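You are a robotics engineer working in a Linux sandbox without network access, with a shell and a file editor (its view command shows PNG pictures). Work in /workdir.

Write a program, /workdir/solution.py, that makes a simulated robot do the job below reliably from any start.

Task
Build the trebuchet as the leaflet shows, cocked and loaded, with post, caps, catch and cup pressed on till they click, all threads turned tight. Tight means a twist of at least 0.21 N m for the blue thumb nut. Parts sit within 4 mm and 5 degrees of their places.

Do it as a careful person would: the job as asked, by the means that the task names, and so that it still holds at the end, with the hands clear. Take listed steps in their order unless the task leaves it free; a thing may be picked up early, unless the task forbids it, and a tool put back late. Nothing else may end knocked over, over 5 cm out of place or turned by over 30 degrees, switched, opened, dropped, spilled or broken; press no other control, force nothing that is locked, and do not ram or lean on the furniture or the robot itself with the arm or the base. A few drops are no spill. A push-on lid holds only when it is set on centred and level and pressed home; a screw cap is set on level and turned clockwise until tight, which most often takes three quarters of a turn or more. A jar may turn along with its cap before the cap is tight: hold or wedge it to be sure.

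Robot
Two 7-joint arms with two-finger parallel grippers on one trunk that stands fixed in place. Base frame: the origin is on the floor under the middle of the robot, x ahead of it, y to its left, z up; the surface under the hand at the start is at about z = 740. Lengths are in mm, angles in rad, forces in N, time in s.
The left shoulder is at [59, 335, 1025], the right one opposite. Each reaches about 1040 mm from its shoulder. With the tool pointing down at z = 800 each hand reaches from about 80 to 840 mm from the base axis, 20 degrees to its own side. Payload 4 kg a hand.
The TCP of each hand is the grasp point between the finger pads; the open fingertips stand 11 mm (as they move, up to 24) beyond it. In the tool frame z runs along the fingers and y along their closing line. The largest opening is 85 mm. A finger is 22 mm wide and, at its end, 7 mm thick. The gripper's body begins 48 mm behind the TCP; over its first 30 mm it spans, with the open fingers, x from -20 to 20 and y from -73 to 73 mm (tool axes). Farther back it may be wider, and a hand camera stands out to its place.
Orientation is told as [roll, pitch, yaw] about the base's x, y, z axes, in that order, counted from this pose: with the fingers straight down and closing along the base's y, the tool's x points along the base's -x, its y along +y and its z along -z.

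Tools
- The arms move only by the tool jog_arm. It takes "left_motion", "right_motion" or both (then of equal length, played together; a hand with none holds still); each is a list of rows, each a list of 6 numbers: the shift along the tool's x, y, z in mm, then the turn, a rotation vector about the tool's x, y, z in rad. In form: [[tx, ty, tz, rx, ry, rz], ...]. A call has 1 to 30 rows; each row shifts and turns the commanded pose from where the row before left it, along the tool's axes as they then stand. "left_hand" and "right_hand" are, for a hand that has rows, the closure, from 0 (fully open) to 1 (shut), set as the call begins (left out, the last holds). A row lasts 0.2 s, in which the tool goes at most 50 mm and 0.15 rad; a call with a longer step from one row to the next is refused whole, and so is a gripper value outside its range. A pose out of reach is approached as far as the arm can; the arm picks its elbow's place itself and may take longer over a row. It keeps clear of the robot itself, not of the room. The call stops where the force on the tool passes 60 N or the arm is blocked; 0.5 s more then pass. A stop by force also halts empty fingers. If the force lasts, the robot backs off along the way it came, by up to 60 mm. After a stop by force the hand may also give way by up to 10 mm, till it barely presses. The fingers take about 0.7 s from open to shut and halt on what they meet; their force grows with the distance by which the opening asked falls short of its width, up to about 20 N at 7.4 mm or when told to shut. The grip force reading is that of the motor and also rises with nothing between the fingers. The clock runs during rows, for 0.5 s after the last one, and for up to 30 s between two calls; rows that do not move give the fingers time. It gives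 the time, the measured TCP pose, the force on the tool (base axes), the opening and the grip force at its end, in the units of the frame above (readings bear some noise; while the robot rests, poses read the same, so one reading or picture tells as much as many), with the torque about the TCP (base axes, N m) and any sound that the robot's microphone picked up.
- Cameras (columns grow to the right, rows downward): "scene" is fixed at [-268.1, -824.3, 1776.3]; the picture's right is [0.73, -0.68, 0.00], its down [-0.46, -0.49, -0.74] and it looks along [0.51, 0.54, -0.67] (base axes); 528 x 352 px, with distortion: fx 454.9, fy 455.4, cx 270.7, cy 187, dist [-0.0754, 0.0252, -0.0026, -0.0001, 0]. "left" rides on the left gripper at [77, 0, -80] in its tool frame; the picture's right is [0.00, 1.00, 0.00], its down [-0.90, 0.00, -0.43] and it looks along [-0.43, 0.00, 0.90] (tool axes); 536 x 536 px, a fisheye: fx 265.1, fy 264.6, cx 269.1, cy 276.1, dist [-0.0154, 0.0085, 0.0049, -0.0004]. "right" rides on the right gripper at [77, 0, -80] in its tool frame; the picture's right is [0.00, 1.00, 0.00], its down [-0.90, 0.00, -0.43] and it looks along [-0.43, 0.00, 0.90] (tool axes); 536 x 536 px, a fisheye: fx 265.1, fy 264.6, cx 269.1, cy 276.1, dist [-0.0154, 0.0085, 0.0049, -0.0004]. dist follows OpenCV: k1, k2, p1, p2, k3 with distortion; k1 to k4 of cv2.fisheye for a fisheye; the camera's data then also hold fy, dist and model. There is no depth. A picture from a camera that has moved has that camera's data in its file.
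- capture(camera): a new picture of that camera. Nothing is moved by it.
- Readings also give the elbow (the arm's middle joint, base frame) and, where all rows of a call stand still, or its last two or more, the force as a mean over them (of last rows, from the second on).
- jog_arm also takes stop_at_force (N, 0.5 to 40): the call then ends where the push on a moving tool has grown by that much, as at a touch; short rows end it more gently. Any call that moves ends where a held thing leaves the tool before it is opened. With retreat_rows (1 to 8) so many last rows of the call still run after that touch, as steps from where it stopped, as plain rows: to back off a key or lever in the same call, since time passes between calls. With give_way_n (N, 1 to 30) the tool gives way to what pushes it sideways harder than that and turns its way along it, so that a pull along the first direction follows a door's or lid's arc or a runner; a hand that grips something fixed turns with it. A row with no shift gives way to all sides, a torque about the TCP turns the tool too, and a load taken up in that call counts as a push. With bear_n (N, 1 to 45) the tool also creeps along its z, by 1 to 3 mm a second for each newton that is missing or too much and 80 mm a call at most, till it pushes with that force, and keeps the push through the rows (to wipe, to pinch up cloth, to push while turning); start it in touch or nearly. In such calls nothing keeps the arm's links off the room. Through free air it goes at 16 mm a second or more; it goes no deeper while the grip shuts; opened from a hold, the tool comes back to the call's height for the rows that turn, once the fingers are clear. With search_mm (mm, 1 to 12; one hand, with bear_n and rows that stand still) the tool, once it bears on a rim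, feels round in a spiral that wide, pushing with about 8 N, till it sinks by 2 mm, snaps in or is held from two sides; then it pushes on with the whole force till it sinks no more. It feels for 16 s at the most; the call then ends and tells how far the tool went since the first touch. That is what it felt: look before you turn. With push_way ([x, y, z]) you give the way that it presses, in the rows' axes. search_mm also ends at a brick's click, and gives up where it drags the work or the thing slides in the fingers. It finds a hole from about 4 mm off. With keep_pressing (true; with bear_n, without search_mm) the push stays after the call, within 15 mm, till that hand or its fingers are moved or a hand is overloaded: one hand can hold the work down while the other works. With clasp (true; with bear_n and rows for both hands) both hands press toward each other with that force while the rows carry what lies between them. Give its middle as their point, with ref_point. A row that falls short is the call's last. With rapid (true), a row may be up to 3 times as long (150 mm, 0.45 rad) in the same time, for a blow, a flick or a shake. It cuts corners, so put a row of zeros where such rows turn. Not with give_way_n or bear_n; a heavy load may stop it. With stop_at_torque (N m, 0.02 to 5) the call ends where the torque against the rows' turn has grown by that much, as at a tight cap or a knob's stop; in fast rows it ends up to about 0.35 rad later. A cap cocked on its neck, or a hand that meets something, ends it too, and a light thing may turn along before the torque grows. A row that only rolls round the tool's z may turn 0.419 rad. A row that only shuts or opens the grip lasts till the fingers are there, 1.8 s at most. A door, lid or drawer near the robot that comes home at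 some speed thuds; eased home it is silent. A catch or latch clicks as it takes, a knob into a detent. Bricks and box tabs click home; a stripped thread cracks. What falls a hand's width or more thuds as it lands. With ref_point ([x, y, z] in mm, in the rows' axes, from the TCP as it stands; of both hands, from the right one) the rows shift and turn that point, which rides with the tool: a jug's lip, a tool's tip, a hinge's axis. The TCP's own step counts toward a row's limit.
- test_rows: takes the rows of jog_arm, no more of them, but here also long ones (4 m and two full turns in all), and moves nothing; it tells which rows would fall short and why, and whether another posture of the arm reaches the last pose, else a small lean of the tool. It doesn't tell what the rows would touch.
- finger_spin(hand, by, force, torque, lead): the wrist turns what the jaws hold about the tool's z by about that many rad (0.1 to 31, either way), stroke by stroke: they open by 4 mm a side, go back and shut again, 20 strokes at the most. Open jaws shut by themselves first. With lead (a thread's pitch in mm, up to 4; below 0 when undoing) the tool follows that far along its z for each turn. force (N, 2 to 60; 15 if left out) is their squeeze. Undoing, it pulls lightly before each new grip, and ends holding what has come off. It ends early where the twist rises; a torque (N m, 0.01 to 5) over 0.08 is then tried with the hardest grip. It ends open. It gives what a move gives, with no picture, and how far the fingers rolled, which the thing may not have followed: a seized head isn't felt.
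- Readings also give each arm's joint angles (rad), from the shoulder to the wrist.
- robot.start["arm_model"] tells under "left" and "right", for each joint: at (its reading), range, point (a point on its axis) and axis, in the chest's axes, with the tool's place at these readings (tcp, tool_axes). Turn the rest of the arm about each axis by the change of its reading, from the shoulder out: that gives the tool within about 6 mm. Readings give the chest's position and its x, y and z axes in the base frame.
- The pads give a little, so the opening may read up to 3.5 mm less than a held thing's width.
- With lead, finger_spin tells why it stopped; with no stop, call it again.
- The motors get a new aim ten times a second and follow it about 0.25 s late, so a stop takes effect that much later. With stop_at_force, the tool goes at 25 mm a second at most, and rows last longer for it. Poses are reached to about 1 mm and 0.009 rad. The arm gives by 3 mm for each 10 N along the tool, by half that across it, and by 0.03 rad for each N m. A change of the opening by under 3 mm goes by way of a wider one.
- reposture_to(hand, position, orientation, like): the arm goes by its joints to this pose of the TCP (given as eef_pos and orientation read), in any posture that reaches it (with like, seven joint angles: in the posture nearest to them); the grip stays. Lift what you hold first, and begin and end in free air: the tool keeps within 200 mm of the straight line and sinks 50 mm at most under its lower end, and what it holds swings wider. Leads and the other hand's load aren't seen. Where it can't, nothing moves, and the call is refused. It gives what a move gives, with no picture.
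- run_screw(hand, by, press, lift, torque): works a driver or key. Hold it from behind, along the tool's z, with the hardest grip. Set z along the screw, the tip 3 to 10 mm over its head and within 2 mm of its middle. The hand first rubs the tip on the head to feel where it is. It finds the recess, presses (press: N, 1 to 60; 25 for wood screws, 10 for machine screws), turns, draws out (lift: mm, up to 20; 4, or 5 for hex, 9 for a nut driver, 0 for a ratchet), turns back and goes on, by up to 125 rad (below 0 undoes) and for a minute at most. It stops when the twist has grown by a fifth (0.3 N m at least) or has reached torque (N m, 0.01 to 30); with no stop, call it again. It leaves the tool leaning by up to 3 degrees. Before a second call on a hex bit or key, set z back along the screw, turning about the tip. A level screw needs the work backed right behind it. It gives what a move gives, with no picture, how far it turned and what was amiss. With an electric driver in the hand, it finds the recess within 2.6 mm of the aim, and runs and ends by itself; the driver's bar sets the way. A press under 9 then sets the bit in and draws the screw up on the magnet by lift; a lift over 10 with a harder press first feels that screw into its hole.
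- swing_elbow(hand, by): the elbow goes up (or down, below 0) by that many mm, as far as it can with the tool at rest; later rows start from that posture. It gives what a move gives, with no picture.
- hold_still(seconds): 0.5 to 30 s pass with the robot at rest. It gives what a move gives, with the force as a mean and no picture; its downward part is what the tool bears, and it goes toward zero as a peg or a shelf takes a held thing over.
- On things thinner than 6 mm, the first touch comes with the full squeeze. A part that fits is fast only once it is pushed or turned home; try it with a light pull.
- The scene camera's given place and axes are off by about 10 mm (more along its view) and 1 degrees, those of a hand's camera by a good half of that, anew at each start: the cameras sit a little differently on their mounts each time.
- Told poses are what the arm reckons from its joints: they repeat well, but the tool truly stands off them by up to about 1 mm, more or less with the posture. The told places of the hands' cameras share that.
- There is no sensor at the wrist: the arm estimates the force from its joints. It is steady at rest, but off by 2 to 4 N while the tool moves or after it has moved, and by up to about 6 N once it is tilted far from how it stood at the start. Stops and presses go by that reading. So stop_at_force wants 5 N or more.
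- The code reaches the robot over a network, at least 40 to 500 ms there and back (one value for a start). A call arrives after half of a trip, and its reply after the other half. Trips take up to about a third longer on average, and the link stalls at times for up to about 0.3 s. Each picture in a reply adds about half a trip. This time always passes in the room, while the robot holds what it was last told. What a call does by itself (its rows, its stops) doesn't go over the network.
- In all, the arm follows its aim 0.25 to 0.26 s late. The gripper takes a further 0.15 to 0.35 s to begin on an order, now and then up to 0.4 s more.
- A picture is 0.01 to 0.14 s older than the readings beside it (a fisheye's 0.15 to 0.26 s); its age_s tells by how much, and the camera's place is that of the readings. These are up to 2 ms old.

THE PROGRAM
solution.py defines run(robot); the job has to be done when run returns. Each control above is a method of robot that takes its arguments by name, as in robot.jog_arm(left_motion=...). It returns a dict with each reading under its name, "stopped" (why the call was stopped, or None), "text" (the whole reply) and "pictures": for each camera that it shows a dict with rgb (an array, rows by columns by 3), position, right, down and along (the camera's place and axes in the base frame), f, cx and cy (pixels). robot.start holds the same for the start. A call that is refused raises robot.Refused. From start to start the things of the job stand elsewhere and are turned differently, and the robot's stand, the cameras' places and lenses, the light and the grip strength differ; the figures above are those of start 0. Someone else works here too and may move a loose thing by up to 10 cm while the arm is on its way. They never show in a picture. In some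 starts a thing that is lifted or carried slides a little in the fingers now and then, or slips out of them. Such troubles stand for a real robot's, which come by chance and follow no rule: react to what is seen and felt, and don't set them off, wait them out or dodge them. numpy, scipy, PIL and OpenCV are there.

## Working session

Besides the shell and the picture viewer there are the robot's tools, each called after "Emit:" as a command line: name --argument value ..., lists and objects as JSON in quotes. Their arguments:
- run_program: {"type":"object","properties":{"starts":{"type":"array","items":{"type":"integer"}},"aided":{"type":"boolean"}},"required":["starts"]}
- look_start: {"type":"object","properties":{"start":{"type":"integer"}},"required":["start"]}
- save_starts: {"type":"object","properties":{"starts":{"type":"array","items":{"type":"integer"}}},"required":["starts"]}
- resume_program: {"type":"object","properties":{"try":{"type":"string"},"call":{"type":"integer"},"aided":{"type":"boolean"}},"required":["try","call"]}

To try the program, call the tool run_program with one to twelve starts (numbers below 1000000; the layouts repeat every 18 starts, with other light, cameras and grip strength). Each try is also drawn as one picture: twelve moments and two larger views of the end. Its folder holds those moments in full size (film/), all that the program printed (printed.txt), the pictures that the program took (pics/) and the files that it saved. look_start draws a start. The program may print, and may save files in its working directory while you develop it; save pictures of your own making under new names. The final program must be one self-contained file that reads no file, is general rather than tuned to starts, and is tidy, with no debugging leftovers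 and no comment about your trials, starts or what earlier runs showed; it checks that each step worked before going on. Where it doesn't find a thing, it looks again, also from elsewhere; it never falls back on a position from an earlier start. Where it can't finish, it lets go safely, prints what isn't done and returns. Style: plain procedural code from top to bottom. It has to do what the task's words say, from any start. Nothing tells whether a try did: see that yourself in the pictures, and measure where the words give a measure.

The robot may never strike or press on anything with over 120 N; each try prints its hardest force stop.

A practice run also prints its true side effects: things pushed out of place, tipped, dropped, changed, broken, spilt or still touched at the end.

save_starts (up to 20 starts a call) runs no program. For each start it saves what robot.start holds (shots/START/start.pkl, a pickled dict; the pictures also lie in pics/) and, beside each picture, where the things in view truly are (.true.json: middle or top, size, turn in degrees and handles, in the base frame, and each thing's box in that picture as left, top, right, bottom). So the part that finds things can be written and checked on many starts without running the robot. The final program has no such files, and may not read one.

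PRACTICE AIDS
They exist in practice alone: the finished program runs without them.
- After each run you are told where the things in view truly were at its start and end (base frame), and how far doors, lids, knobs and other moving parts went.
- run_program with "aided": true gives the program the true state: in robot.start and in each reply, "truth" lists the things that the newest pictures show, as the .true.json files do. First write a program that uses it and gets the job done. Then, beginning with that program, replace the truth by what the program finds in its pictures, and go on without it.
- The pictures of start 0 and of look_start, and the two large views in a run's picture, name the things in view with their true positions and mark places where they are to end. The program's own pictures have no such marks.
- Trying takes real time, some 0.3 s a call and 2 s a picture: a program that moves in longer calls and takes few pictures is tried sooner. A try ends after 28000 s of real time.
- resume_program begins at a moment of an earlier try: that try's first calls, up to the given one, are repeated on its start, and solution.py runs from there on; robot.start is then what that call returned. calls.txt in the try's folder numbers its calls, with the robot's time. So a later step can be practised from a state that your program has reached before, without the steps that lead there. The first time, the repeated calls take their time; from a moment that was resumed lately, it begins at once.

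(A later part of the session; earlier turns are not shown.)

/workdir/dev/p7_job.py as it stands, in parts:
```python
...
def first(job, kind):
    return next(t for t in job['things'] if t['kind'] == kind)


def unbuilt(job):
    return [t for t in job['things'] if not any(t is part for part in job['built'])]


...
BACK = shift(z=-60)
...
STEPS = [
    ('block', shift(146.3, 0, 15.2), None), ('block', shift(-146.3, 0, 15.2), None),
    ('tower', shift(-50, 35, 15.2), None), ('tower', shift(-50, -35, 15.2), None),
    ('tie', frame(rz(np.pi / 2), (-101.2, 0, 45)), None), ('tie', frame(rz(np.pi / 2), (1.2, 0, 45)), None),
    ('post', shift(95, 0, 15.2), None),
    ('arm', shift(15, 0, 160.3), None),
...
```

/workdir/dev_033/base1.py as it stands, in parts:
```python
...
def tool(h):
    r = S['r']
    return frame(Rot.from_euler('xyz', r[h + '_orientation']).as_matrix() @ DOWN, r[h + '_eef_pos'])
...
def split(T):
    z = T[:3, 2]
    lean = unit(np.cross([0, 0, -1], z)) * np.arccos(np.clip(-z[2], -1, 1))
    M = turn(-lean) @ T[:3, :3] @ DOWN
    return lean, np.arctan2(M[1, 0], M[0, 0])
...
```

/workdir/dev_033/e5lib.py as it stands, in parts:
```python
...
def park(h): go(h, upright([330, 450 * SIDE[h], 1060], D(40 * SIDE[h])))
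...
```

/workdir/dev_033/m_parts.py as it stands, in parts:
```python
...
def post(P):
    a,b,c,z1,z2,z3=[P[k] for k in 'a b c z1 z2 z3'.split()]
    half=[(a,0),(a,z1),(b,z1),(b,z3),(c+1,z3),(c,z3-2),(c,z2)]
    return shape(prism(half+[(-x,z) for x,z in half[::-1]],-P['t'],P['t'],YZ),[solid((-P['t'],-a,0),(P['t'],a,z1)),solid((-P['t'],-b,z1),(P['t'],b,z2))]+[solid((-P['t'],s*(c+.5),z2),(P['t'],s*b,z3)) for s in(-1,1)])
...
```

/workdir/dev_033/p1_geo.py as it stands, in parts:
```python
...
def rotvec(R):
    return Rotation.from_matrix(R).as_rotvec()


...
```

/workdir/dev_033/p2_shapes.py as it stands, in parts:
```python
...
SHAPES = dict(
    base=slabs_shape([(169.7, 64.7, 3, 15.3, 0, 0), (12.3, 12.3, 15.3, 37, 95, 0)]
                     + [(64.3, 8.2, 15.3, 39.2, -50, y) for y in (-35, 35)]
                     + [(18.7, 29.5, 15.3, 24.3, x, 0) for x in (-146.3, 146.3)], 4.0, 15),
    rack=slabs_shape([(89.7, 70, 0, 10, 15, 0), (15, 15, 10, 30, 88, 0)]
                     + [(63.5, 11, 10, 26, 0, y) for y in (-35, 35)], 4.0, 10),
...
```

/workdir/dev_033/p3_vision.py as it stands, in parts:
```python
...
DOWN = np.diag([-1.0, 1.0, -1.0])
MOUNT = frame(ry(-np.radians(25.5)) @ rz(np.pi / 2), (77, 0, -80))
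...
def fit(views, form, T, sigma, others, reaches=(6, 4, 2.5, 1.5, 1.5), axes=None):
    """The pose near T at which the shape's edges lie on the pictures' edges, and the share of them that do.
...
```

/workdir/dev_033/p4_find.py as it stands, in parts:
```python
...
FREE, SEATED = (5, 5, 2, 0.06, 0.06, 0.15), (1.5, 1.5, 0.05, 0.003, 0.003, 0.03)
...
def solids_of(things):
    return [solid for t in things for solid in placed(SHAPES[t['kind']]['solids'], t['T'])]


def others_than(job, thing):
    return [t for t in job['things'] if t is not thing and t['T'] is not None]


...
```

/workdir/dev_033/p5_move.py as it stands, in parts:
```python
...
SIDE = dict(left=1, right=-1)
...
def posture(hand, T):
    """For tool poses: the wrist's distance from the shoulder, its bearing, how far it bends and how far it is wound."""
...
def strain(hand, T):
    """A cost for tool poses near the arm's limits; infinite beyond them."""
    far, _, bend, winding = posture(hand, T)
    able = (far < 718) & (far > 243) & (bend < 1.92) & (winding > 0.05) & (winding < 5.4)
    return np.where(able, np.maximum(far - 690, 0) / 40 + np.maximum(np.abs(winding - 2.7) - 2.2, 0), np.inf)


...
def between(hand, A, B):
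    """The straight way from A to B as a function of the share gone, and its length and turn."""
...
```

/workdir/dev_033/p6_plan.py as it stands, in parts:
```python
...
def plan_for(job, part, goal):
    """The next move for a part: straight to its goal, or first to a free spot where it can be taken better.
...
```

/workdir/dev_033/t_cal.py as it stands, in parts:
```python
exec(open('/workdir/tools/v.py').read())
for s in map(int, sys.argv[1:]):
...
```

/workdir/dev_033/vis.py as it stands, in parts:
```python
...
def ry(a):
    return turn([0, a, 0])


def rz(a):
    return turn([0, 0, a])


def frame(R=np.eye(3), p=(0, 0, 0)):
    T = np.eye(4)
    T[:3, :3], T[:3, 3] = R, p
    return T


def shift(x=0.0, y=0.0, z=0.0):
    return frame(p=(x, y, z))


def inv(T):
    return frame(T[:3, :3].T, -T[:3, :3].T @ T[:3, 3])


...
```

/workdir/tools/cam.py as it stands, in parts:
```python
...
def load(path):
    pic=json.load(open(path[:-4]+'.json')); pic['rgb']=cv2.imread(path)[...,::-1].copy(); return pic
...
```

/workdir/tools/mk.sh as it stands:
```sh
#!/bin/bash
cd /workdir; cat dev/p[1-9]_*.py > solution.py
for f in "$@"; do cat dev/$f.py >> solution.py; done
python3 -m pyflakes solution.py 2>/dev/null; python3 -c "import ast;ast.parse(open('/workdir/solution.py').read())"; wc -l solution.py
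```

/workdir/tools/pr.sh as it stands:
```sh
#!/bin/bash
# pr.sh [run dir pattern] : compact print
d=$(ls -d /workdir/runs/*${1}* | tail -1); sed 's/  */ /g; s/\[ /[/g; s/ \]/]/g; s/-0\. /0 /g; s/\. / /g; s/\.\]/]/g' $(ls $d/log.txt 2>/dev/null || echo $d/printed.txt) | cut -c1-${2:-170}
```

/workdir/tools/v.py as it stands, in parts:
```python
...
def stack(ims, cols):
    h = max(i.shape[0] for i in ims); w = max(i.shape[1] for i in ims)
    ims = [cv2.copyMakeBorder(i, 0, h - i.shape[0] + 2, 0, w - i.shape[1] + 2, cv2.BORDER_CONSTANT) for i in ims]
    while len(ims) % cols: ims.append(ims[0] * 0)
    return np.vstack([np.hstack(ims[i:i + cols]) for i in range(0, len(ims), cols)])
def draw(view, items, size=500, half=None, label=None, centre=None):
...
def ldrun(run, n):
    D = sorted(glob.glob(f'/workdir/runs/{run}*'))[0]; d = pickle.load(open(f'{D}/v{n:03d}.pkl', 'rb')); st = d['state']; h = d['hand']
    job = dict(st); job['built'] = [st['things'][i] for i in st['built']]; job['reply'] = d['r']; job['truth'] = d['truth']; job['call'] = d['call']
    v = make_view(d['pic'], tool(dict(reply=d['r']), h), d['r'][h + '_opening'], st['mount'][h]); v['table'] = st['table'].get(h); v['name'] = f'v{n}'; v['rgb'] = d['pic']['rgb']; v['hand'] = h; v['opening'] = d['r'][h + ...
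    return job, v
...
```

```bash
cd /workdir; tools/pr.sh 033_start95 170 | sed -n '/TAKE nut/,/DROPTEST nut/p' | grep -v "judge \(base\|rack\|leaflet\)" | cut -c1-130 | head -50; echo; tools/pr.sh 033_start89 170 | sed -n '/TAKE nut/,$p' | cut -c1-130 | head -10; echo;  tools/pr.sh 033_start91 170 | sed -n '/TAKE nut/,/DROPTEST nut/p' | cut -c1-130 | head -40
```

```text
[1124s c518 v101] TAKE nut right cost2.0 w29.5 tips[-6.8 0 4.7] [551.9 -424.2 767.7] y30 t15.0 
[1130s c521 v102] judge nut 1 1 q0.83 [551.5 -425.4 740] y-150 t0.0 
[1135s c523 v102] down free [0.8 0.5 -0.1] r0.1 F [-1 -0.5 0.6]
[1142s c528 v103] taken 30.0 [1 0 0.1]
[1147s c529 v103] DROP 0.72 [581.8 -115.7 986.1]
[1150s c531 v103] PUT False
[1174s c545 v106] judge nut 3 7 q0.47 [465.2 -101.1 740] y-0 t0.0 
[1174s c545 v106] judge nut 3 7 q0.47 [462.8 -103.7 738.4] y0 t11.4 
[1174s c545 v106] judge nut 3 10 q0.26 [463.3 -103.3 744.3] y-50 t17.2 
[1174s c545 v106] judge nut 3 10 q0.51 [462.7 -103.9 738.8] y-43 t13.0 
[1174s c545 v106] SEEK None
[1174s c545 v106] TAKE nut left cost1.7 w29.5 tips[-1 0 10.9] [463 -102.9 765.7] y-133 t2.2 
[1187s c549 v107] judge nut 1 1 q0.29 [463.9 -101.8 752.7] y-134 t8.6 
[1187s c549 v107] judge nut 1 1 q0.33 [462.1 -103.4 740] y-0 t0.0 
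[1212s c561 v110] judge nut 3 9 q0.44 [464.4 -101.5 740] y0 t0.0 
[1212s c561 v110] judge nut 3 9 q0.83 [464.5 -101.3 736.6] y-0 t0.8 
[1212s c561 v110] SEEK None
[1212s c561 v110] NOT TAKEN 84.8 
[1212s c561 v110] TAKE nut left cost2.0 w29.5 tips[0 0 9.7] [464.3 -101.7 765] y-90 t0.8 
[1228s c566 v111] judge nut 1 1 q0.34 [464.4 -101.8 750.9] y-90 t0.8 
[1228s c566 v111] judge nut 1 1 q0.27 [464.5 -103.4 740] y-0 t0.0 
[1233s c568 v111] down free [-0.3 -0.1 -1.1] r0.5 F [-0.1 -2.1 0.8]
[1240s c573 v112] taken 30.0 [0.4 0 0.7]
[1246s c576 v113] inhand s0.57 [-1.1 -0.8 0.8] [-1 0.4 -0.1] 
[1251s c578 v113] down TOUCH [0.3 -0.1 3.5] r0.3 F [-2.1 -1.5 3.2]
[1253s c579 v113] press 8 {} [0.1 -0.4 -7.1] F [-1.7 -1.2 2.6]
[1258s c584 v114] judge nut 1 1 q0.23 [598.8 35.1 961.5] y-62 t0.2 
[1264s c587 v115] judge nut 2 1 q0.12 [596.2 40.1 961.5] y-62 t0.2 
[1264s c587 v115] judge nut 2 13 q0.24 [598.1 39 955.1] y-48 t15.7 
[1264s c587 v115] IS_SEATED False
[1285s c598 v118] judge nut 3 10 q0.21 [554.7 28.1 769.8] y89 t90.0 
[1285s c598 v118] judge nut 3 10 q0.11 [554.5 28.3 770.2] y88 t89.4 
[1285s c598 v118] judge nut 3 10 q0.13 [740.3 -102.6 758.1] y-93 t72.8 
[1285s c598 v118] judge nut 3 10 q0.11 [741.4 -105.3 753.9] y-93 t73.2 
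[1339s c629 v128] judge nut 13 2 q0.34 [658.3 499.2 740] y-0 t0.0 
[1339s c629 v128] judge nut 13 10 q0.35 [643.7 506.2 754.5] y101 t90.0 
[1339s c629 v128] judge nut 13 10 q0.36 [660 496.8 741.6] y4 t13.0 
[1339s c629 v128] SEEK None
[1339s c629 v128] TAKE nut left cost8.7 w29.5 tips[5.2 0 10.3] [631.1 503.8 766.2] y11 t45.0 RELAY [492 152 740] y0 t0.0
[1355s c631 v128] > reposture_to {'hand': 'right', 'position': [330, -450, 1060], 'orientation': [0, 0, -0.7], 'like': [-0.4, 0.1,
[1365s c635 v129] judge nut 1 1 q0.29 [659.3 507.7 749.5] y3 t90.0 
[1365s c635 v129] judge nut 1 4 q0.24 [650.7 498.9 740] y-0 t0.0 
[1390s c647 v132] judge nut 3 10 q0.28 [639.7 522.7 754.5] y96 t90.0 
[1390s c647 v132] judge nut 3 10 q0.31 [636.1 522.5 756.7] y96 t76.1 
[1390s c647 v132] judge nut 3 10 q0.25 [643.8 511.1 766.5] y96 t90.0 
[1390s c647 v132] judge nut 3 10 q0.31 [651.6 524.2 752.4] y-89 t79.0 
[1442s c678 v142] judge nut 13 2 q0.17 [658.8 498.5 740] y-0 t0.0 
[1442s c678 v142] judge nut 13 10 q0.22 [683.8 503.9 754.5] y98 t90.0 
[1442s c678 v142] judge nut 13 10 q0.26 [683.8 502.4 757.7] y96 t75.8 
[1442s c678 v142] SEEK None

[950s c435 v87] TAKE nut right cost2.0 w29.5 tips[6.8 0 4.7] [685.4 -462.4 767.7] y60 t15.0 
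[958s c438 v88] judge nut 1 1 q0.68 [685.8 -462.1 740] y-120 t0.0 
[963s c440 v88] down free [0.3 -0.1 -1.3] r0.3 F [0.7 2.1 0.6]
[970s c445 v89] taken 30.0 [0.2 0 1]
[975s c446 v89] DROP 0.49 [646.6 -242.8 934.4]
[976s c447 v89] > jog_arm {'right_hand': 0.5892018779342723} heard: thud
[978s c448 v89] > jog_arm {'right_hand': 1.0} heard: thud
[978s c448 v89] PUT False
[1003s c462 v92] judge nut 3 10 q0.11 [558.3 -53.3 769.8] y91 t90.0 
[1003s c462 v92] judge nut 3 10 q0.15 [618.7 -191.6 766.3] y92 t87.5 

[924s c450 v90] TAKE nut right cost1.9 w29.5 tips[0 0 1.5] [500.2 -363.2 765.3] y105 t0.0 
[930s c453 v91] judge nut 1 1 q0.67 [500.5 -363.2 740] y-75 t0.0 
[935s c455 v91] down free [-0.2 0.4 -0.4] r0.3 F [-0.2 -0.9 0.7]
[941s c460 v92] taken 29.2 [0.6 0 0.1]
[944s c461 v92] DROP 0.39 [514.2 -258.4 944.2]
[946s c462 v92] > jog_arm {'right_hand': 0.5985915492957746} heard: thud
[947s c463 v92] PUT False
[971s c477 v95] judge nut 3 4 q0.81 [500.9 -243.2 740] y-0 t0.0 
[971s c477 v95] judge nut 3 4 q0.84 [500.9 -244.1 740.3] y-0 t3.9 
[971s c477 v95] SEEK None
[971s c477 v95] TAKE nut right cost2.0 w29.5 tips[-6 0 1.5] [500.9 -249.2 765.3] y-90 t0.0 
[977s c480 v96] judge nut 1 1 q0.71 [501 -243.1 740] y90 t0.0 
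[982s c482 v96] down free [0 0.1 0.3] r0.3 F [-1.6 -0.9 0.2]
[988s c487 v97] taken 30.0 [-0.3 0 -0.6]
[1002s c491 v98] inhand s0.71 [-0.1 0.3 0.1] [1 -0.1 -0] 
[1007s c493 v98] down free [0.1 0.2 -0.5] r0.3 F [1.4 -0.8 2.7]
[1012s c498 v99] judge nut 1 1 q0.70 [555.6 65.9 947.2] y-0 t0.1 
[1012s c498 v99] IS_SEATED True
[1026s c503 v100] down free [-0.4 -1 0.2] r0.3 F [-0.5 -1.1 1.4]
[1089s c504 v100] > finger_spin {'hand': 'left', 'by': 20.0, 'force': 20, 'lead': 1.25, 'torque': 0.25} fingers rolled: 14.661 | s
[1149s c505 v100] > finger_spin {'hand': 'left', 'by': 20.0, 'force': 20, 'lead': 1.25, 'torque': 0.25} fingers rolled: 12.566 | s
[1216s c506 v100] > finger_spin {'hand': 'left', 'by': 20.0, 'force': 20, 'lead': 1.25, 'torque': 0.25} fingers rolled: 10.559 | s
[1229s c507 v100] > finger_spin {'hand': 'left', 'by': 3.0, 'force': 60, 'lead': 1.25, 'torque': 0.29} fingers rolled: 0.035 | str
[1240s c515 v101] judge nut 1 1 q0.68 [556.7 65.8 939.8] y-90 t0.1 
[1240s c515 v101] IS_SEATED True
[1240s c515 v101] TIGHTEN True
[1240s c515 v101] DROPTEST nut dropped ok 316
```

```bash
cd /workdir
python3 - <<'E'
import pickle, glob, numpy as np
np.set_printoptions(precision=2, suppress=True, linewidth=200)
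J=[]
for d in sorted(glob.glob('runs/032_*')):
    for f in sorted(glob.glob(d+'/v*.pkl')):
        x=pickle.load(open(f,'rb')); r=x['r']; h=x['hand']; s=1 if h=='left' else -1
        J.append(r[h+'_joint angles']+[s, int(d[-2:]), int(f[-7:-4])])
J=np.array(J); np.save('tmp/J032.npy',J)
for s in (1,-1):
    K=J[J[:,7]==s][:,:7]; print(s,len(K)); 
    for p in (0,1,5,50,95,99,100): print(p, np.percentile(K,p,0))
tw=(J[:,1]<-0.35)|(J[:,5]<0.2)|(abs(J[:,4])>1.2)|(abs(J[:,2])>1.9)|(abs(J[:,0])>2)
print(J[tw])
E
cat tools/v.py | head -60
```

```text
1 550
0 [-1.03 -1.05 -1.18  0.51 -0.85  0.2  -1.83]
1 [-0.56  0.21 -1.01  0.59 -0.72  0.37 -1.63]
5 [-0.27  0.42 -0.61  0.72 -0.52  0.58 -1.16]
50 [ 0.42  0.74  0.05  1.19 -0.04  1.23  0.33]
95 [0.94 1.12 0.75 2.03 0.59 1.55 2.45]
99 [1.25 1.22 1.24 2.23 0.94 1.68 2.69]
100 [3.06 1.34 2.02 2.44 1.34 1.78 2.85]
-1 643
0 [-0.93  0.22 -1.25  0.53 -1.4  -0.56 -1.64]
1 [-0.58  0.28 -1.05  0.6  -1.06  0.16 -1.46]
5 [-0.34  0.41 -0.75  0.72 -0.76  0.45 -1.24]
50 [ 0.31  0.72  0.01  1.34 -0.03  1.21  0.69]
95 [0.8  1.12 0.86 2.07 0.58 1.52 2.66]
99 [0.99 1.19 1.13 2.33 0.85 1.67 2.93]
100 [1.19 1.34 1.44 2.45 1.06 1.79 3.05]
[[  0.04   0.55  -0.03   2.43   0.12   0.16   2.44  -1.    58.    74.  ]
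 [  0.29   0.36   0.39   2.45  -0.66   0.13   0.44  -1.    62.    81.  ]
 [ -0.5    0.63  -0.29   2.27  -0.47   0.14   1.52  -1.    62.    83.  ]
 [  0.08   0.39   0.1    2.35   0.16   0.15  -0.41  -1.    62.    87.  ]
 [  0.08   0.59   0.13   2.35   0.16  -0.05  -0.41  -1.    62.    88.  ]
 [  0.17   0.56  -0.24   2.44   0.7    0.2    0.23   1.    72.    32.  ]
 [ -0.23   0.62   0.01   2.14  -0.48   0.2    0.86   1.    73.    65.  ]
 [  0.78   0.78  -0.26   2.08  -0.51  -0.56   0.43  -1.    73.    67.  ]
 [  0.76   0.92  -0.27   1.94  -0.48  -0.56   0.48  -1.    73.    68.  ]
 [  0.72   0.91  -0.27   2.01   1.34   1.03   0.26   1.    73.    70.  ]
 [  0.14   0.86   0.59   1.6   -1.22   1.42  -0.67  -1.    79.    55.  ]
 [  0.14   0.88   0.57   1.64  -1.25   1.38  -0.62  -1.    79.    56.  ]
 [  0.05   0.56   0.23   2.11  -1.4    0.69  -0.52  -1.    79.   180.  ]
 [  2.64  -0.65   1.97   1.48   0.6    1.41   1.92   1.    79.   184.  ]
 [  3.06  -0.97   1.66   1.27   0.97   1.67   1.78   1.    79.   185.  ]
 [  3.06  -0.98   1.64   1.26   0.98   1.68   1.75   1.    79.   186.  ]
 [  2.88  -0.84   2.02   1.05   0.74   1.62   0.23   1.    79.   187.  ]
 [  3.06  -1.05   1.53   1.19   1.09   1.78  -0.96   1.    79.   188.  ]
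 [ -0.33   0.63  -0.17   2.23  -0.15   0.05   0.61  -1.    87.    76.  ]]
import sys, pickle, time, glob, os
for _p in sorted(glob.glob('/workdir/dev/p[1-9]_*.py')): exec(compile(open(_p).read(), _p, 'exec'))
np.set_printoptions(precision=2, suppress=True, linewidth=170)
def ld(path, mount=None):
    d = pickle.load(open(path, 'rb')); h = d['hand']
    v = make_view(d['pic'], tool(dict(reply=d['r']), h), d['r'][h + '_opening'], MOUNT if mount is None else mount[h]); v['name'] = os.path.basename(path)[:-4]; v['rgb'] = d['pic']['rgb']; v['hand'] = h; v['opening'] = d['r'][h + '_opening']; return v
def survey_set(s):
    D = glob.glob(f'/workdir/runs/006_start{s}')[0]
    return [ld(f'{D}/{h}{n}.pkl') for h in 'lr' for n in 's01234'], pickle.load(open(D + '/truth.pkl', 'rb'))
def pose(x, y, z, deg=0): return frame(rz(np.radians(deg)), (x, y, z))
def yawof(T): return np.degrees(np.arctan2(T[1, 0], T[0, 0]))
def stack(ims, cols):
    h = max(i.shape[0] for i in ims); w = max(i.shape[1] for i in ims)
    ims = [cv2.copyMakeBorder(i, 0, h - i.shape[0] + 2, 0, w - i.shape[1] + 2, cv2.BORDER_CONSTANT) for i in ims]
    while len(ims) % cols: ims.append(ims[0] * 0)
    return np.vstack([np.hstack(ims[i:i + cols]) for i in range(0, len(ims), cols)])
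def draw(view, items, size=500, half=None, label=None, centre=None):
    U, W = [np.zeros((0, 2))], [np.zeros(0)]
    for form, T, oth in items:
        pts, slope, off, w = measure(view, form, T, list(oth) + (view['fingers'] if len(form['solids']) > 1 or form['radius'] > 3 else []), 1.5); U.append(pixels(view, pts)); W.append((np.abs(off) < 0.75) * w)
    U = np.vstack(U); W = np.concatenate(W)
    c = np.array(centre) if centre is not None else (np.round((U.min(0) + U.max(0)) / 2).astype(int) if len(U) and half != 268 else np.array([268, 268]))
    h = half or (int((U.max(0) - U.min(0)).max() / 2 + 12) if len(U) else 268); s = size / 2 / h
    im = cv2.copyMakeBorder(view['soft'][..., ::-1], 400, 400, 400, 400, cv2.BORDER_CONSTANT)[400 + c[1] - h:400 + c[1] + h, 400 + c[0] - h:400 + c[0] + h]
    im = cv2.resize((255 * (im.clip(0, 255) / 255.) ** 0.75).astype(np.uint8), (size, size), interpolation=cv2.INTER_CUBIC)
    for u, w in zip(U, W):
        q = (u - c + h + 0.5) * s - 0.5; cv2.circle(im, (int(q[0] * 8), int(q[1] * 8)), 6, (0, 255, 0) if w > 0.4 else (0, 0, 255), -1, cv2.LINE_AA, 3)
    im = im[::-1, ::-1].copy(); cv2.putText(im, label or view.get('name', ''), (5, 18), 0, 0.55, (0, 255, 255), 2); return im
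KIND = {'ballast block': ('block', 15), 'tower frame': ('tower', 80), 'cross tie': ('tie', 4.5), 'throwing arm': ('arm', 26.5), 'counterweight disc': ('disc', 4.5), 'contest ball': ('ball', 26), 'bearing cap': ('cap', 7.4), 'catch post': ('post', 77.3), 'arm catch': ('catch', 14.3), 'blue thumb nut': ('nut', 7), 'throwing cup': ('cup', 14), 'trebuchet base': ('base', 19.4)}
def true_things(truth):
    out = []
    for t in truth:
        k, hh = KIND[t['name']]; z = t['centre'][2] - hh
        out.append((k, pose(*t['centre'][:2], 740 if abs(z - 740) < 2 else z, t['yaw'])))
    return out
PAL = np.array([(40,0,60),(200,150,110),(170,170,170),(30,30,30),(60,130,100),(200,240,255),(70,130,190),(0,220,0),(255,0,200),(0,0,255),(0,130,255),(0,255,255),(255,0,0)], np.uint8)
def cal_set(s):
    V, truth = survey_set(s); cal = pickle.load(open('/workdir/dev/cal6.pkl', 'rb'))
    for h in ('left', 'right'):
        W = [v for v in V if v['hand'] == h]
        for v in W: v['cam'] = v['tool'] @ cal[s][0][h]
        t = table_colour(W)
        for v in W: v['table'] = t
    return V, truth, cal[s][1]
def survey2(s):
    D = sorted(glob.glob(f'/workdir/runs/02[4-9]_start{s}'))[0]
    return [ld(f'{D}/{h}{n}.pkl') for h in 'lr' for n in 's0123456'], pickle.load(open(D + '/truth.pkl', 'rb'))
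def showm(m): return np.r_[m[:3, 3] - MOUNT[:3, 3], np.degrees(rotvec(m[:3, :3] @ MOUNT[:3, :3].T))]
def calset(s):
    V, truth = survey2(s); B = [T for k, T in true_things(truth) if k == 'base'][0]
    for h in ('left', 'right'):
        W = [v for v in V if v['hand'] == h]; m, base, q = calibrate(W, B); t = table_colour(W)
        for v in W: v['table'] = t
    return V, truth, base
def dimfit(sets, make, p0, steps, sigma=(3, 3, 0.01, 1e-4, 1e-4, 0.05), rounds=3):
    """sets: list of [views, T, blockers]; coordinate descent on summed edge support"""
    p = dict(p0)
    def score(p):
        form = make(**p); tot = n = 0
        for views, T, bl in sets:
```

```bash
cd /workdir; cat > dev/e_reach.py <<'E'

import pickle, time
def run(robot):
    job = dict(robot=robot, reply=robot.start, heard='', held=None, built=[], table={}, mount=dict(left=MOUNT, right=MOUNT),
               failed=dict(left=[], right=[]), things=[])
    job['aim'] = {hand: tool(job, hand) for hand in SIDE}
    for hand in SIDE: park(job, hand)
    rng = np.random.default_rng(int(abs(sum(robot.start['left_eef_pos'])) * 10)); out = []; t0 = time.time()
    def rand(hand):
        while True:
            a = rng.uniform(0, 2 * np.pi); lean = rng.choice([0.26, 0.52, 0.785, 0.785, 0.785])
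            yaw = rng.uniform(0, 2 * np.pi)
            T = frame(rz(yaw) @ DOWN @ ry(rng.choice([-1, 1]) * lean), (rng.uniform(300, 820), SIDE[hand] * rng.uniform(-250, 520), rng.choice([768, 768, 768, 800, 930])))
            if np.isfinite(strain(hand, T)) and np.isfinite(strain(hand, shift(z=70) @ T)): return T
    def rows_of(hand, W):
        P = [W[0]]
        for A, B in zip(W[:-1], W[1:]):
            way, far, turned = between(hand, A, B); n = int(max(far / 120, turned / 0.5)) + 1
            P += [way((i + 1) / n) for i in range(n)]
        S = [inv(A) @ B for A, B in zip(P[:-1], P[1:])]
        return [np.r_[s[:3, 3], rotvec(s[:3, :3])].tolist() for s in S], P
    for i in range(500):
        hand = ('left', 'right')[i % 2]; T = rand(hand); A = job['aim'][hand]
        rows, P = rows_of(hand, [A, shift(z=max(70, 900 - T[2, 3])) @ T, T])
        try: r = robot.test_rows(**{hand + '_motion': rows})
        except robot.Refused as e: r = dict(text='REFUSED ' + str(e))
        out.append((hand, T, P, {k: v for k, v in r.items() if k != 'pictures'}))
        if i < 2: print(r)
        if time.time() - t0 > 600: break
    pickle.dump(out, open('reach.pkl', 'wb')); print(len(out), time.time() - t0)
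E
tools/mk.sh e_reach
```

```text
1673 solution.py
```

Emit:
run_program --starts '[88,90]' --aided true

```text
start 88: the program ran to its end; ended at 35 s after 502 calls; force stops 0; side effects: none; picture: runs/034_start88/film.png
truly, at the start (base frame, mm): trebuchet base middle [567.0, -43.0, 759.0], turned -92.0 degrees; ballast block middle [527.0, -349.0, 755.0], turned 14.0 degrees; ballast block middle [461.0, -397.0, 755.0], turned -59.0 degrees; tower frame middle [567.0, 281.0, 830.0], turned -69.0 degrees; tower frame middle [632.0, 306.0, 830.0], turned -69.0 degrees; cross tie middle [432.0, -32.0, 744.0], turned -47.0 degrees; cross tie middle [411.0, 98.0, 744.0], turned 45.0 degrees; throwing arm middle [702.0, -53.0, 779.0], turned -90.0 degrees; counterweight disc middle [524.0, -470.0, 744.0], turned -162.0 degrees; counterweight disc middle [797.0, -452.0, 744.0], turned 103.0 degrees; counterweight disc middle [413.0, -483.0, 744.0], turned -37.0 degrees; contest ball middle [415.0, -148.0, 766.0], turned 137.0 degrees; bearing cap middle [432.0, 246.0, 747.0], turned 106.0 degrees; bearing cap middle [806.0, 273.0, 747.0], turned -155.0 degrees; catch post middle [685.0, 134.0, 817.0], turned -6.0 degrees; arm catch middle [441.0, 402.0, 754.0], turned -30.0 degrees
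truly, at the end (base frame, mm): trebuchet base middle [567.0, -43.0, 759.0], turned -92.0 degrees; ballast block middle [527.0, -349.0, 755.0], turned 14.0 degrees; ballast block middle [461.0, -397.0, 755.0], turned -59.0 degrees; tower frame middle [567.0, 281.0, 830.0], turned -69.0 degrees; tower frame middle [632.0, 306.0, 830.0], turned -69.0 degrees; cross tie middle [432.0, -32.0, 744.0], turned -47.0 degrees; cross tie middle [411.0, 98.0, 744.0], turned 45.0 degrees; throwing arm middle [702.0, -53.0, 779.0], turned -90.0 degrees; counterweight disc middle [524.0, -470.0, 744.0], turned -162.0 degrees; counterweight disc middle [797.0, -452.0, 744.0], turned 103.0 degrees; counterweight disc middle [413.0, -483.0, 744.0], turned -37.0 degrees; contest ball middle [415.0, -148.0, 766.0], turned 137.0 degrees; bearing cap middle [432.0, 246.0, 747.0], turned 106.0 degrees; bearing cap middle [806.0, 273.0, 747.0], turned -155.0 degrees; catch post middle [685.0, 134.0, 817.0], turned -6.0 degrees; arm catch middle [441.0, 402.0, 754.0], turned -30.0 degrees
38.0, 29.0], 'yaw': -30.0, 'tilt': 0, 'foot_top_z': [740.0, 769.0]}], 'pictures': {}}
{'stopped': None, 'text': 'every row is in reach', 'every row is in reach': '', 'truth': [{'name': 'trebuchet base', 'centre': [567.0, -43.0, 759.0], 'size': [340.0, 130.0, 39.0], 'yaw': -92.0, 'tilt': 0, 'foot_top_z': [740.0, 779.0]}, {'name': 'ballast block', 'centre': [527.0, -349.0, 755.0], 'size': [30.0, 50.0, 30.0], 'yaw': 14.0, 'tilt': 0, 'foot_top_z': [740.0, 770.0]}, {'name': 'ballast block', 'centre': [461.0, -397.0, 755.0], 'size': [30.0, 50.0, 30.0], 'yaw': -59.0, 'tilt': 0, 'foot_top_z': [740.0, 770.0]}, {'name': 'tower frame', 'centre': [567.0, 281.0, 830.0], 'size': [120.0, 8.0, 160.0], 'yaw': -69.0, 'tilt':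 0, 'foot_top_z': [750.0, 910.0]}, {'name': 'tower frame', 'centre': [632.0, 306.0, 830.0], 'size': [120.0, 8.0, 160.0], 'yaw': -69.0, 'tilt': 0, 'foot_top_z': [750.0, 910.0]}, {'name': 'cross tie', 'centre': [432.0, -32.0, 744.0], 'size': [88.0, 14.0, 9.0], 'yaw': -47.0, 'tilt': 0, 'foot_top_z': [740.0, 749.0]}, {'name': 'cross tie', 'centre': [411.0, 98.0, 744.0], 'size': [88.0, 14.0, 9.0], 'yaw': 45.0, 'tilt': 0, 'foot_top_z': [740.0, 749.0]}, {'name': 'throwing arm', 'centre': [702.0, -53.0, 779.0], 'size': [288.0, 94.0, 56.0], 'yaw': -90.0, 'tilt': 0, 'foot_top_z': [751.0, 808.0]}, {'name': 'counterweight disc', 'centre': [524.0, -470.0, 744.0], 'size': [40.0, 40.0, 9.0], 'yaw': -162.0, 'tilt': 0, 'foot_top_z': [740.0, 749.0]}, {'name': 'counterweight disc', 'centre': [797.0, -452.0, 744.0], 'size': [40.0, 40.0, 9.0], 'yaw': 103.0, 'tilt': 0, 'foot_top_z': [740.0, 749.0]}, {'name': 'counterweight disc', 'centre': [413.0, -483.0, 744.0], 'size': [40.0, 40.0, 9.0], 'yaw': -37.0, 'tilt': 0, 'foot_top_z': [740.0, 749.0]}, {'name': 'contest ball', 'centre': [415.0, -148.0, 766.0], 'size': [52.0, 52.0, 52.0], 'yaw': 137.0, 'tilt': 0, 'foot_top_z': [740.0, 792.0]}, {'name': 'bearing cap', 'centre': [432.0, 246.0, 747.0], 'size': [35.0, 15.0, 15.0], 'yaw': 106.0, 'tilt': 0, 'foot_top_z': [740.0, 755.0]}, {'name': 'bearing cap', 'centre': [806.0, 273.0, 747.0], 'size': [35.0, 15.0, 15.0], 'yaw': -155.0, 'tilt': 0, 'foot_top_z': [740.0, 755.0]}, {'name': 'catch post', 'centre': [685.0, 134.0, 817.0], 'size': [16.0, 31.0, 155.0], 'yaw': -6.0, 'tilt': 0, 'foot_top_z': [740.0, 895.0]}, {'name': 'arm catch', 'centre': [441.0, 402.0, 754.0], 'size': [23.0, 38.0, 29.0], 'yaw': -30.0, 'tilt': 0, 'foot_top_z': [740.0, 769.0]}], 'pictures': {}}
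500 120.81051707267761

start 90: the program ran to its end; ended at 102 s after 502 calls; force stops 0; side effects: none; picture: runs/034_start90/film.png
truly, at the start (base frame, mm): trebuchet base middle [470.0, -32.0, 759.0], turned -89.0 degrees; ballast block middle [547.0, -247.0, 755.0], turned 70.0 degrees; ballast block middle [349.0, -327.0, 755.0], turned -5.0 degrees; tower frame middle [527.0, 295.0, 830.0], turned -103.0 degrees; tower frame middle [595.0, 280.0, 830.0], turned -103.0 degrees; cross tie middle [337.0, 399.0, 744.0], turned 8.0 degrees; cross tie middle [308.0, 237.0, 744.0], turned -74.0 degrees; throwing arm middle [602.0, -53.0, 779.0], turned -90.0 degrees; counterweight disc middle [333.0, -478.0, 744.0], turned 98.0 degrees; counterweight disc middle [370.0, -398.0, 744.0], turned -68.0 degrees; counterweight disc middle [372.0, -244.0, 744.0], turned 93.0 degrees; contest ball middle [466.0, -377.0, 766.0], turned -111.0 degrees; bearing cap middle [578.0, 421.0, 747.0], turned -17.0 degrees; bearing cap middle [315.0, 55.0, 747.0], turned -85.0 degrees; catch post middle [336.0, 329.0, 817.0], turned 159.0 degrees; arm catch middle [400.0, 260.0, 754.0], turned 10.0 degrees
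truly, at the end (base frame, mm): trebuchet base middle [470.0, -32.0, 759.0], turned -89.0 degrees; ballast block middle [547.0, -247.0, 755.0], turned 70.0 degrees; ballast block middle [349.0, -327.0, 755.0], turned -5.0 degrees; tower frame middle [527.0, 295.0, 830.0], turned -103.0 degrees; tower frame middle [595.0, 280.0, 830.0], turned -103.0 degrees; cross tie middle [337.0, 399.0, 744.0], turned 8.0 degrees; cross tie middle [308.0, 237.0, 744.0], turned -74.0 degrees; throwing arm middle [602.0, -53.0, 779.0], turned -90.0 degrees; counterweight disc middle [333.0, -478.0, 744.0], turned 98.0 degrees; counterweight disc middle [370.0, -398.0, 744.0], turned -68.0 degrees; counterweight disc middle [372.0, -244.0, 744.0], turned 93.0 degrees; contest ball middle [466.0, -377.0, 766.0], turned -111.0 degrees; bearing cap middle [578.0, 421.0, 747.0], turned -17.0 degrees; bearing cap middle [315.0, 55.0, 747.0], turned -85.0 degrees; catch post middle [336.0, 329.0, 817.0], turned 159.0 degrees; arm catch middle [400.0, 260.0, 754.0], turned 10.0 degrees
3.0, 38.0, 29.0], 'yaw': 10.0, 'tilt': 0, 'foot_top_z': [740.0, 769.0]}], 'pictures': {}}
{'stopped': None, 'text': 'every row is in reach', 'every row is in reach': '', 'truth': [{'name': 'trebuchet base', 'centre': [470.0, -32.0, 759.0], 'size': [340.0, 130.0, 39.0], 'yaw': -89.0, 'tilt': 0, 'foot_top_z': [740.0, 779.0]}, {'name': 'ballast block', 'centre': [547.0, -247.0, 755.0], 'size': [30.0, 50.0, 30.0], 'yaw': 70.0, 'tilt': 0, 'foot_top_z': [740.0, 770.0]}, {'name': 'ballast block', 'centre': [349.0, -327.0, 755.0], 'size': [30.0, 50.0, 30.0], 'yaw': -5.0, 'tilt': 0, 'foot_top_z': [740.0, 770.0]}, {'name': 'tower frame', 'centre': [527.0, 295.0, 830.0], 'size': [120.0, 8.0, 160.0], 'yaw': -103.0, 'tilt':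 0, 'foot_top_z': [750.0, 910.0]}, {'name': 'tower frame', 'centre': [595.0, 280.0, 830.0], 'size': [120.0, 8.0, 160.0], 'yaw': -103.0, 'tilt': 0, 'foot_top_z': [750.0, 910.0]}, {'name': 'cross tie', 'centre': [337.0, 399.0, 744.0], 'size': [88.0, 14.0, 9.0], 'yaw': 8.0, 'tilt': 0, 'foot_top_z': [740.0, 749.0]}, {'name': 'cross tie', 'centre': [308.0, 237.0, 744.0], 'size': [88.0, 14.0, 9.0], 'yaw': -74.0, 'tilt': 0, 'foot_top_z': [740.0, 749.0]}, {'name': 'throwing arm', 'centre': [602.0, -53.0, 779.0], 'size': [288.0, 94.0, 56.0], 'yaw': -90.0, 'tilt': 0, 'foot_top_z': [751.0, 808.0]}, {'name': 'counterweight disc', 'centre': [333.0, -478.0, 744.0], 'size': [40.0, 40.0, 9.0], 'yaw': 98.0, 'tilt': 0, 'foot_top_z': [740.0, 749.0]}, {'name': 'counterweight disc', 'centre': [370.0, -398.0, 744.0], 'size': [40.0, 40.0, 9.0], 'yaw': -68.0, 'tilt': 0, 'foot_top_z': [740.0, 749.0]}, {'name': 'counterweight disc', 'centre': [372.0, -244.0, 744.0], 'size': [40.0, 40.0, 9.0], 'yaw': 93.0, 'tilt': 0, 'foot_top_z': [740.0, 749.0]}, {'name': 'contest ball', 'centre': [466.0, -377.0, 766.0], 'size': [52.0, 52.0, 52.0], 'yaw': -111.0, 'tilt': 0, 'foot_top_z': [740.0, 792.0]}, {'name': 'bearing cap', 'centre': [578.0, 421.0, 747.0], 'size': [35.0, 15.0, 15.0], 'yaw': -17.0, 'tilt': 0, 'foot_top_z': [740.0, 755.0]}, {'name': 'bearing cap', 'centre': [315.0, 55.0, 747.0], 'size': [35.0, 15.0, 15.0], 'yaw': -85.0, 'tilt': 0, 'foot_top_z': [740.0, 755.0]}, {'name': 'catch post', 'centre': [336.0, 329.0, 817.0], 'size': [16.0, 31.0, 155.0], 'yaw': 159.0, 'tilt': 0, 'foot_top_z': [740.0, 895.0]}, {'name': 'arm catch', 'centre': [400.0, 260.0, 754.0], 'size': [23.0, 38.0, 29.0], 'yaw': 10.0, 'tilt': 0, 'foot_top_z': [740.0, 769.0]}], 'pictures': {}}
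500 158.0396819114685
```

```bash
cd /workdir; cat > tmp/reach.py <<'E'
exec(open('/workdir/tools/v.py').read())
import re, collections
D=[]
for f in glob.glob('runs/034_*/reach.pkl'): D+=pickle.load(open(f,'rb'))
bad=[d for d in D if 'every row' not in d[3]['text']]
print(len(D),len(bad))
for d in bad[:4]: print(d[3]['text'][:500]); print([k for k in d[3] if k!='truth'])
c=collections.Counter(re.sub(r'[\d.]+','N',l) for d in bad for l in d[3]['text'].split('\n'))
for k,v in c.most_common(12): print(v,k[:220])
E
python3 tmp/reach.py
```

```text
1000 2
right hand would fall short: row 7, 8 (row 7: the arm would meet the other arm; short by 61.0 mm and 0.0 rad; no clear posture reaches the last pose from here; it does with the tool turned by [0.122, 0.227, 0.0] rad about the base axes)
['stopped', 'text', 'right hand would fall short']
right hand would fall short: row 9, 10 (row 9: the arm would meet the other arm; short by 52.0 mm and 0.0 rad; no clear posture reaches the last pose from here; it does with the tool turned by [0.157, -0.087, 0.192] rad about the base axes)
['stopped', 'text', 'right hand would fall short']
1 right hand would fall short: row N, N (row N: the arm would meet the other arm; short by N mm and N rad; no clear posture reaches the last pose from here; it does with the tool turned by [N, N, N] rad about the base axes
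1 right hand would fall short: row N, N (row N: the arm would meet the other arm; short by N mm and N rad; no clear posture reaches the last pose from here; it does with the tool turned by [N, -N, N] rad about the base axe
```

```bash
cd /workdir; cat tools/mkres.py | cut -c1-220; python3 tools/mkres.py 033_start99 44; wc dev/resume.py; sed -n '178,186p' runs/033_start99/calls.txt
```

```text
# mkres.py RUN VIEW : writes dev/resume.py that restores the state dumped with that view
import sys, glob, pickle, base64, zlib
D = sorted(glob.glob(f'/workdir/runs/{sys.argv[1]}*'))[0]; d = pickle.load(open(f'{D}/v{int(sys.argv[2]):03d}.pkl', 'rb'))
open('/workdir/dev/resume.py', 'w').write(f'''
import base64, zlib
_ST = pickle.loads(zlib.decompress(base64.b64decode({base64.b64encode(zlib.compress(pickle.dumps(d['state']))).decode()!r})))
def survey(job):
    _N['job'] = job; _N['look'] = 200
    for k in ('things', 'mount', 'table', 'hull', 'failed'): job[k] = _ST[k]
    job['built'] = [job['things'][i] for i in _ST['built']]
    return True
@_wrap('build')
def _(g, job, step):
    return True if [i for i, s in enumerate(STEPS) if s is step][0] < len(job['built']) else g(job, step)
''')
print(d['call'], len(d['state']['built']))
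180 2
  11   57 4306 dev/resume.py
178 407.6 s jog_arm
179 408.7 s hold_still
180 408.8 s capture
181 415.8 s jog_arm
182 417.1 s jog_arm
183 423.9 s jog_arm
184 427.5 s jog_arm
185 435.2 s jog_arm
186 439.3 s jog_arm
```

View /workdir/runs/033_start99/film.png

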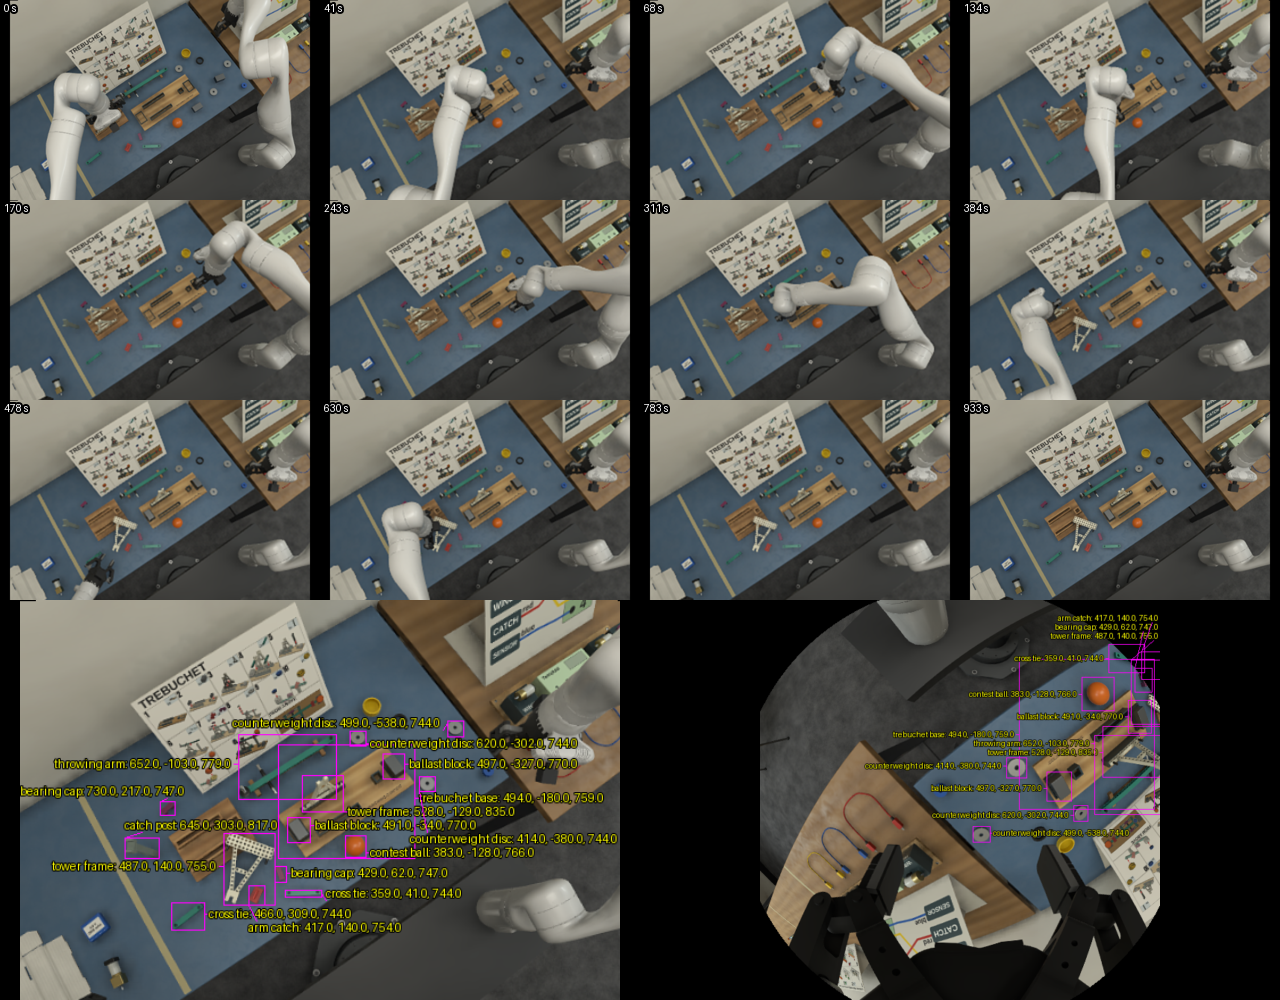

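```bash
cd /workdir; grep -n "def ldrun" -A12 tools/v.py | cut -c1-200; cat > tmp/poses.py <<'E'
exec(open('/workdir/tools/v.py').read())
job,view=ldrun('033_start99',47)
for t in job['things']: t.setdefault('slips',0)
job['failed']=dict(left=[],right=[])
tw=[t for t in unbuilt(job) if t['kind']=='tower'][0]
d=pickle.load(open(glob.glob('/workdir/runs/033_start99/v044.pkl')[0],'rb'))['state']
job['things']=d['things']; job['built']=[d['things'][i] for i in d['built']]
tw=min([t for t in unbuilt(job) if t['kind']=='tower'],key=lambda t:t['T'][2,2])
p=plan_for(job,tw,first(job,'base')['T']@STEPS[3][1]); A=p['start']@p['reach']; print(A, p['cost'], posture('left',A), posture('left',A@BACK)); G=p['goal']@p['grip']; print(G, posture('left',G))
job,view=ldrun('033_start94',77); B=view['tool']@shift(z=60); print(B, posture('left',B), posture('left',view['tool']))
job,view=ldrun('033_start94',95); C=view['tool']@shift(z=60); print(C, posture('right',C))
pickle.dump((A,G,B,C),open('tmp/poses.pkl','wb'))
E
python3 tmp/poses.py
```

```text
74:def ldrun(run, n):
75-    D = sorted(glob.glob(f'/workdir/runs/{run}*'))[0]; d = pickle.load(open(f'{D}/v{n:03d}.pkl', 'rb')); st = d['state']; h = d['hand']
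76-    job = dict(st); job['built'] = [st['things'][i] for i in st['built']]; job['reply'] = d['r']; job['truth'] = d['truth']; job['call'] = d['call']
77-    v = make_view(d['pic'], tool(dict(reply=d['r']), h), d['r'][h + '_opening'], st['mount'][h]); v['table'] = st['table'].get(h); v['name'] = f'v{n}'; v['rgb'] = d['pic']['rgb']; v['hand'] = h; v[
78-    return job, v
79-def terr(job, kind, T):
80-    c = apply(T, SHAPES[kind]['middle']); tr = [t for t in job['truth'] if KIND.get(t['name'], ('',))[0] == kind]
81-    return c - min(tr, key=lambda t: length(t['centre'] - c))['centre'] if tr else None
82-def held(job, v):
83-    c = [t for t in job['things'] if 'grip' in t and not any(t is b for b in job['built'])]
84-    return c[0] if len(c) == 1 else min(c, key=lambda t: abs(len(t['kind'])))
[[ -0.23   0.85   0.46 440.7 ]
 [  0.62   0.5   -0.61 195.56]
 [ -0.75   0.15  -0.65 769.28]
 [  0.     0.     0.     1.  ]] 9.079845992765787 (np.float64(249.4985472597836), np.float64(0.20060607388898472), np.float64(1.0445710637885777), np.float64(2.9470636771108887)) (np.float64(227.5887722523073), np.float64(0.38331921389476015), np.float64(0.9642290733546516), np.float64(3.0409956462854444))
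[[   0.71    0.02    0.71  436.92]
 [   0.01   -1.      0.01 -131.11]
 [   0.71   -0.     -0.71  905.95]
 [   0.      0.      0.      1.  ]] (np.float64(506.4987845270694), np.float64(-1.244629274610088), np.float64(0.8649748336880824), np.float64(4.901103158046295))
[[ -0.51  -0.71   0.49 371.09]
 [ -0.52   0.71   0.48  30.69]
 [ -0.69  -0.    -0.73 768.19]
 [  0.     0.     0.     1.  ]] (np.float64(483.26727411811333), np.float64(-1.2292025339793062), np.float64(1.0295943848240554), np.float64(2.4952949025905404)) (np.float64(501.37110133677265), np.float64(-1.303574044431048), np.float64(1.153202388905646), np.float64(2.4738371940409465))
[[ -0.     1.     0.   396.42]
 [  0.71  -0.     0.71  97.27]
 [  0.71   0.    -0.71 768.52]
 [  0.     0.     0.     1.  ]] (np.float64(400.2093410399148), np.float64(0.5661226632140105), np.float64(0.6794695917119912), np.float64(0.9813310077661427))
```

```bash
cd /workdir; cat > tmp/p96.py <<'E'
exec(open('/workdir/tools/v.py').read())
ims=[]
for n in (42,43,44,45,46,47,48):
    job,view=ldrun('033_start96',n); post=first(job,'post')
    if n<45: post['T']=first(ldrun('033_start96',45)[0],'post')['T']
    T=post['T']
    if n==47: T=view['tool']@inv(post['grip'])
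    print(n,[ (t['centre'],t['yaw'],t['tilt'],t['size']) for t in job['truth'] if 'post' in t['name']], T[:3,:3].round(2).tolist())
    bl=solids_of(others_than(job,post))
    print('   ',[round(fit([view],SHAPES['post'],T@frame(rz(a)),FREE,bl)[1],2) for a in (0,np.pi/2)])
    ims.append(draw(view,[(SHAPES['post'],T,bl)],380))
cv2.imwrite('tmp/a.png',stack(ims,4))
E
python3 tmp/p96.py
```

```text
42 [([485.0, 22.0, 748.0], 130.0, 90, [16.0, 31.0, 155.0])] [[0.04, 0.65, -0.76], [-0.07, -0.76, -0.65], [-1.0, 0.09, 0.02]]
    [0.74, 0.96]
43 [([485.0, 22.0, 748.0], 130.0, 90, [16.0, 31.0, 155.0])] [[0.04, 0.65, -0.76], [-0.07, -0.76, -0.65], [-1.0, 0.09, 0.02]]
    [0.75, 0.87]
44 [([485.0, 22.0, 748.0], 130.0, 90, [16.0, 31.0, 155.0])] [[0.04, 0.65, -0.76], [-0.07, -0.76, -0.65], [-1.0, 0.09, 0.02]]
    [0.73, 0.92]
45 [([485.0, 22.0, 748.0], 130.0, 90, [16.0, 31.0, 155.0])] [[0.04, 0.65, -0.76], [-0.07, -0.76, -0.65], [-1.0, 0.09, 0.02]]
    [0.85, 0.94]
46 [([485.0, 22.0, 748.0], 130.0, 90, [16.0, 31.0, 155.0])] [[0.04, 0.65, -0.76], [-0.07, -0.76, -0.65], [-1.0, 0.09, 0.02]]
    [0.99, 0.99]
47 [([649.0, -33.0, 879.0], 2.0, 1, [16.0, 31.0, 155.0])] [[-0.03, -1.0, -0.01], [1.0, -0.03, 0.0], [-0.0, -0.0, 1.0]]
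    [0.98, 0.98]
48 [([647.0, -35.0, 832.0], 1.0, 0, [16.0, 31.0, 155.0])] [[-0.02, -1.0, -0.0], [1.0, -0.02, 0.0], [0.0, 0.0, 1.0]]
    [0.57, 0.94]
```

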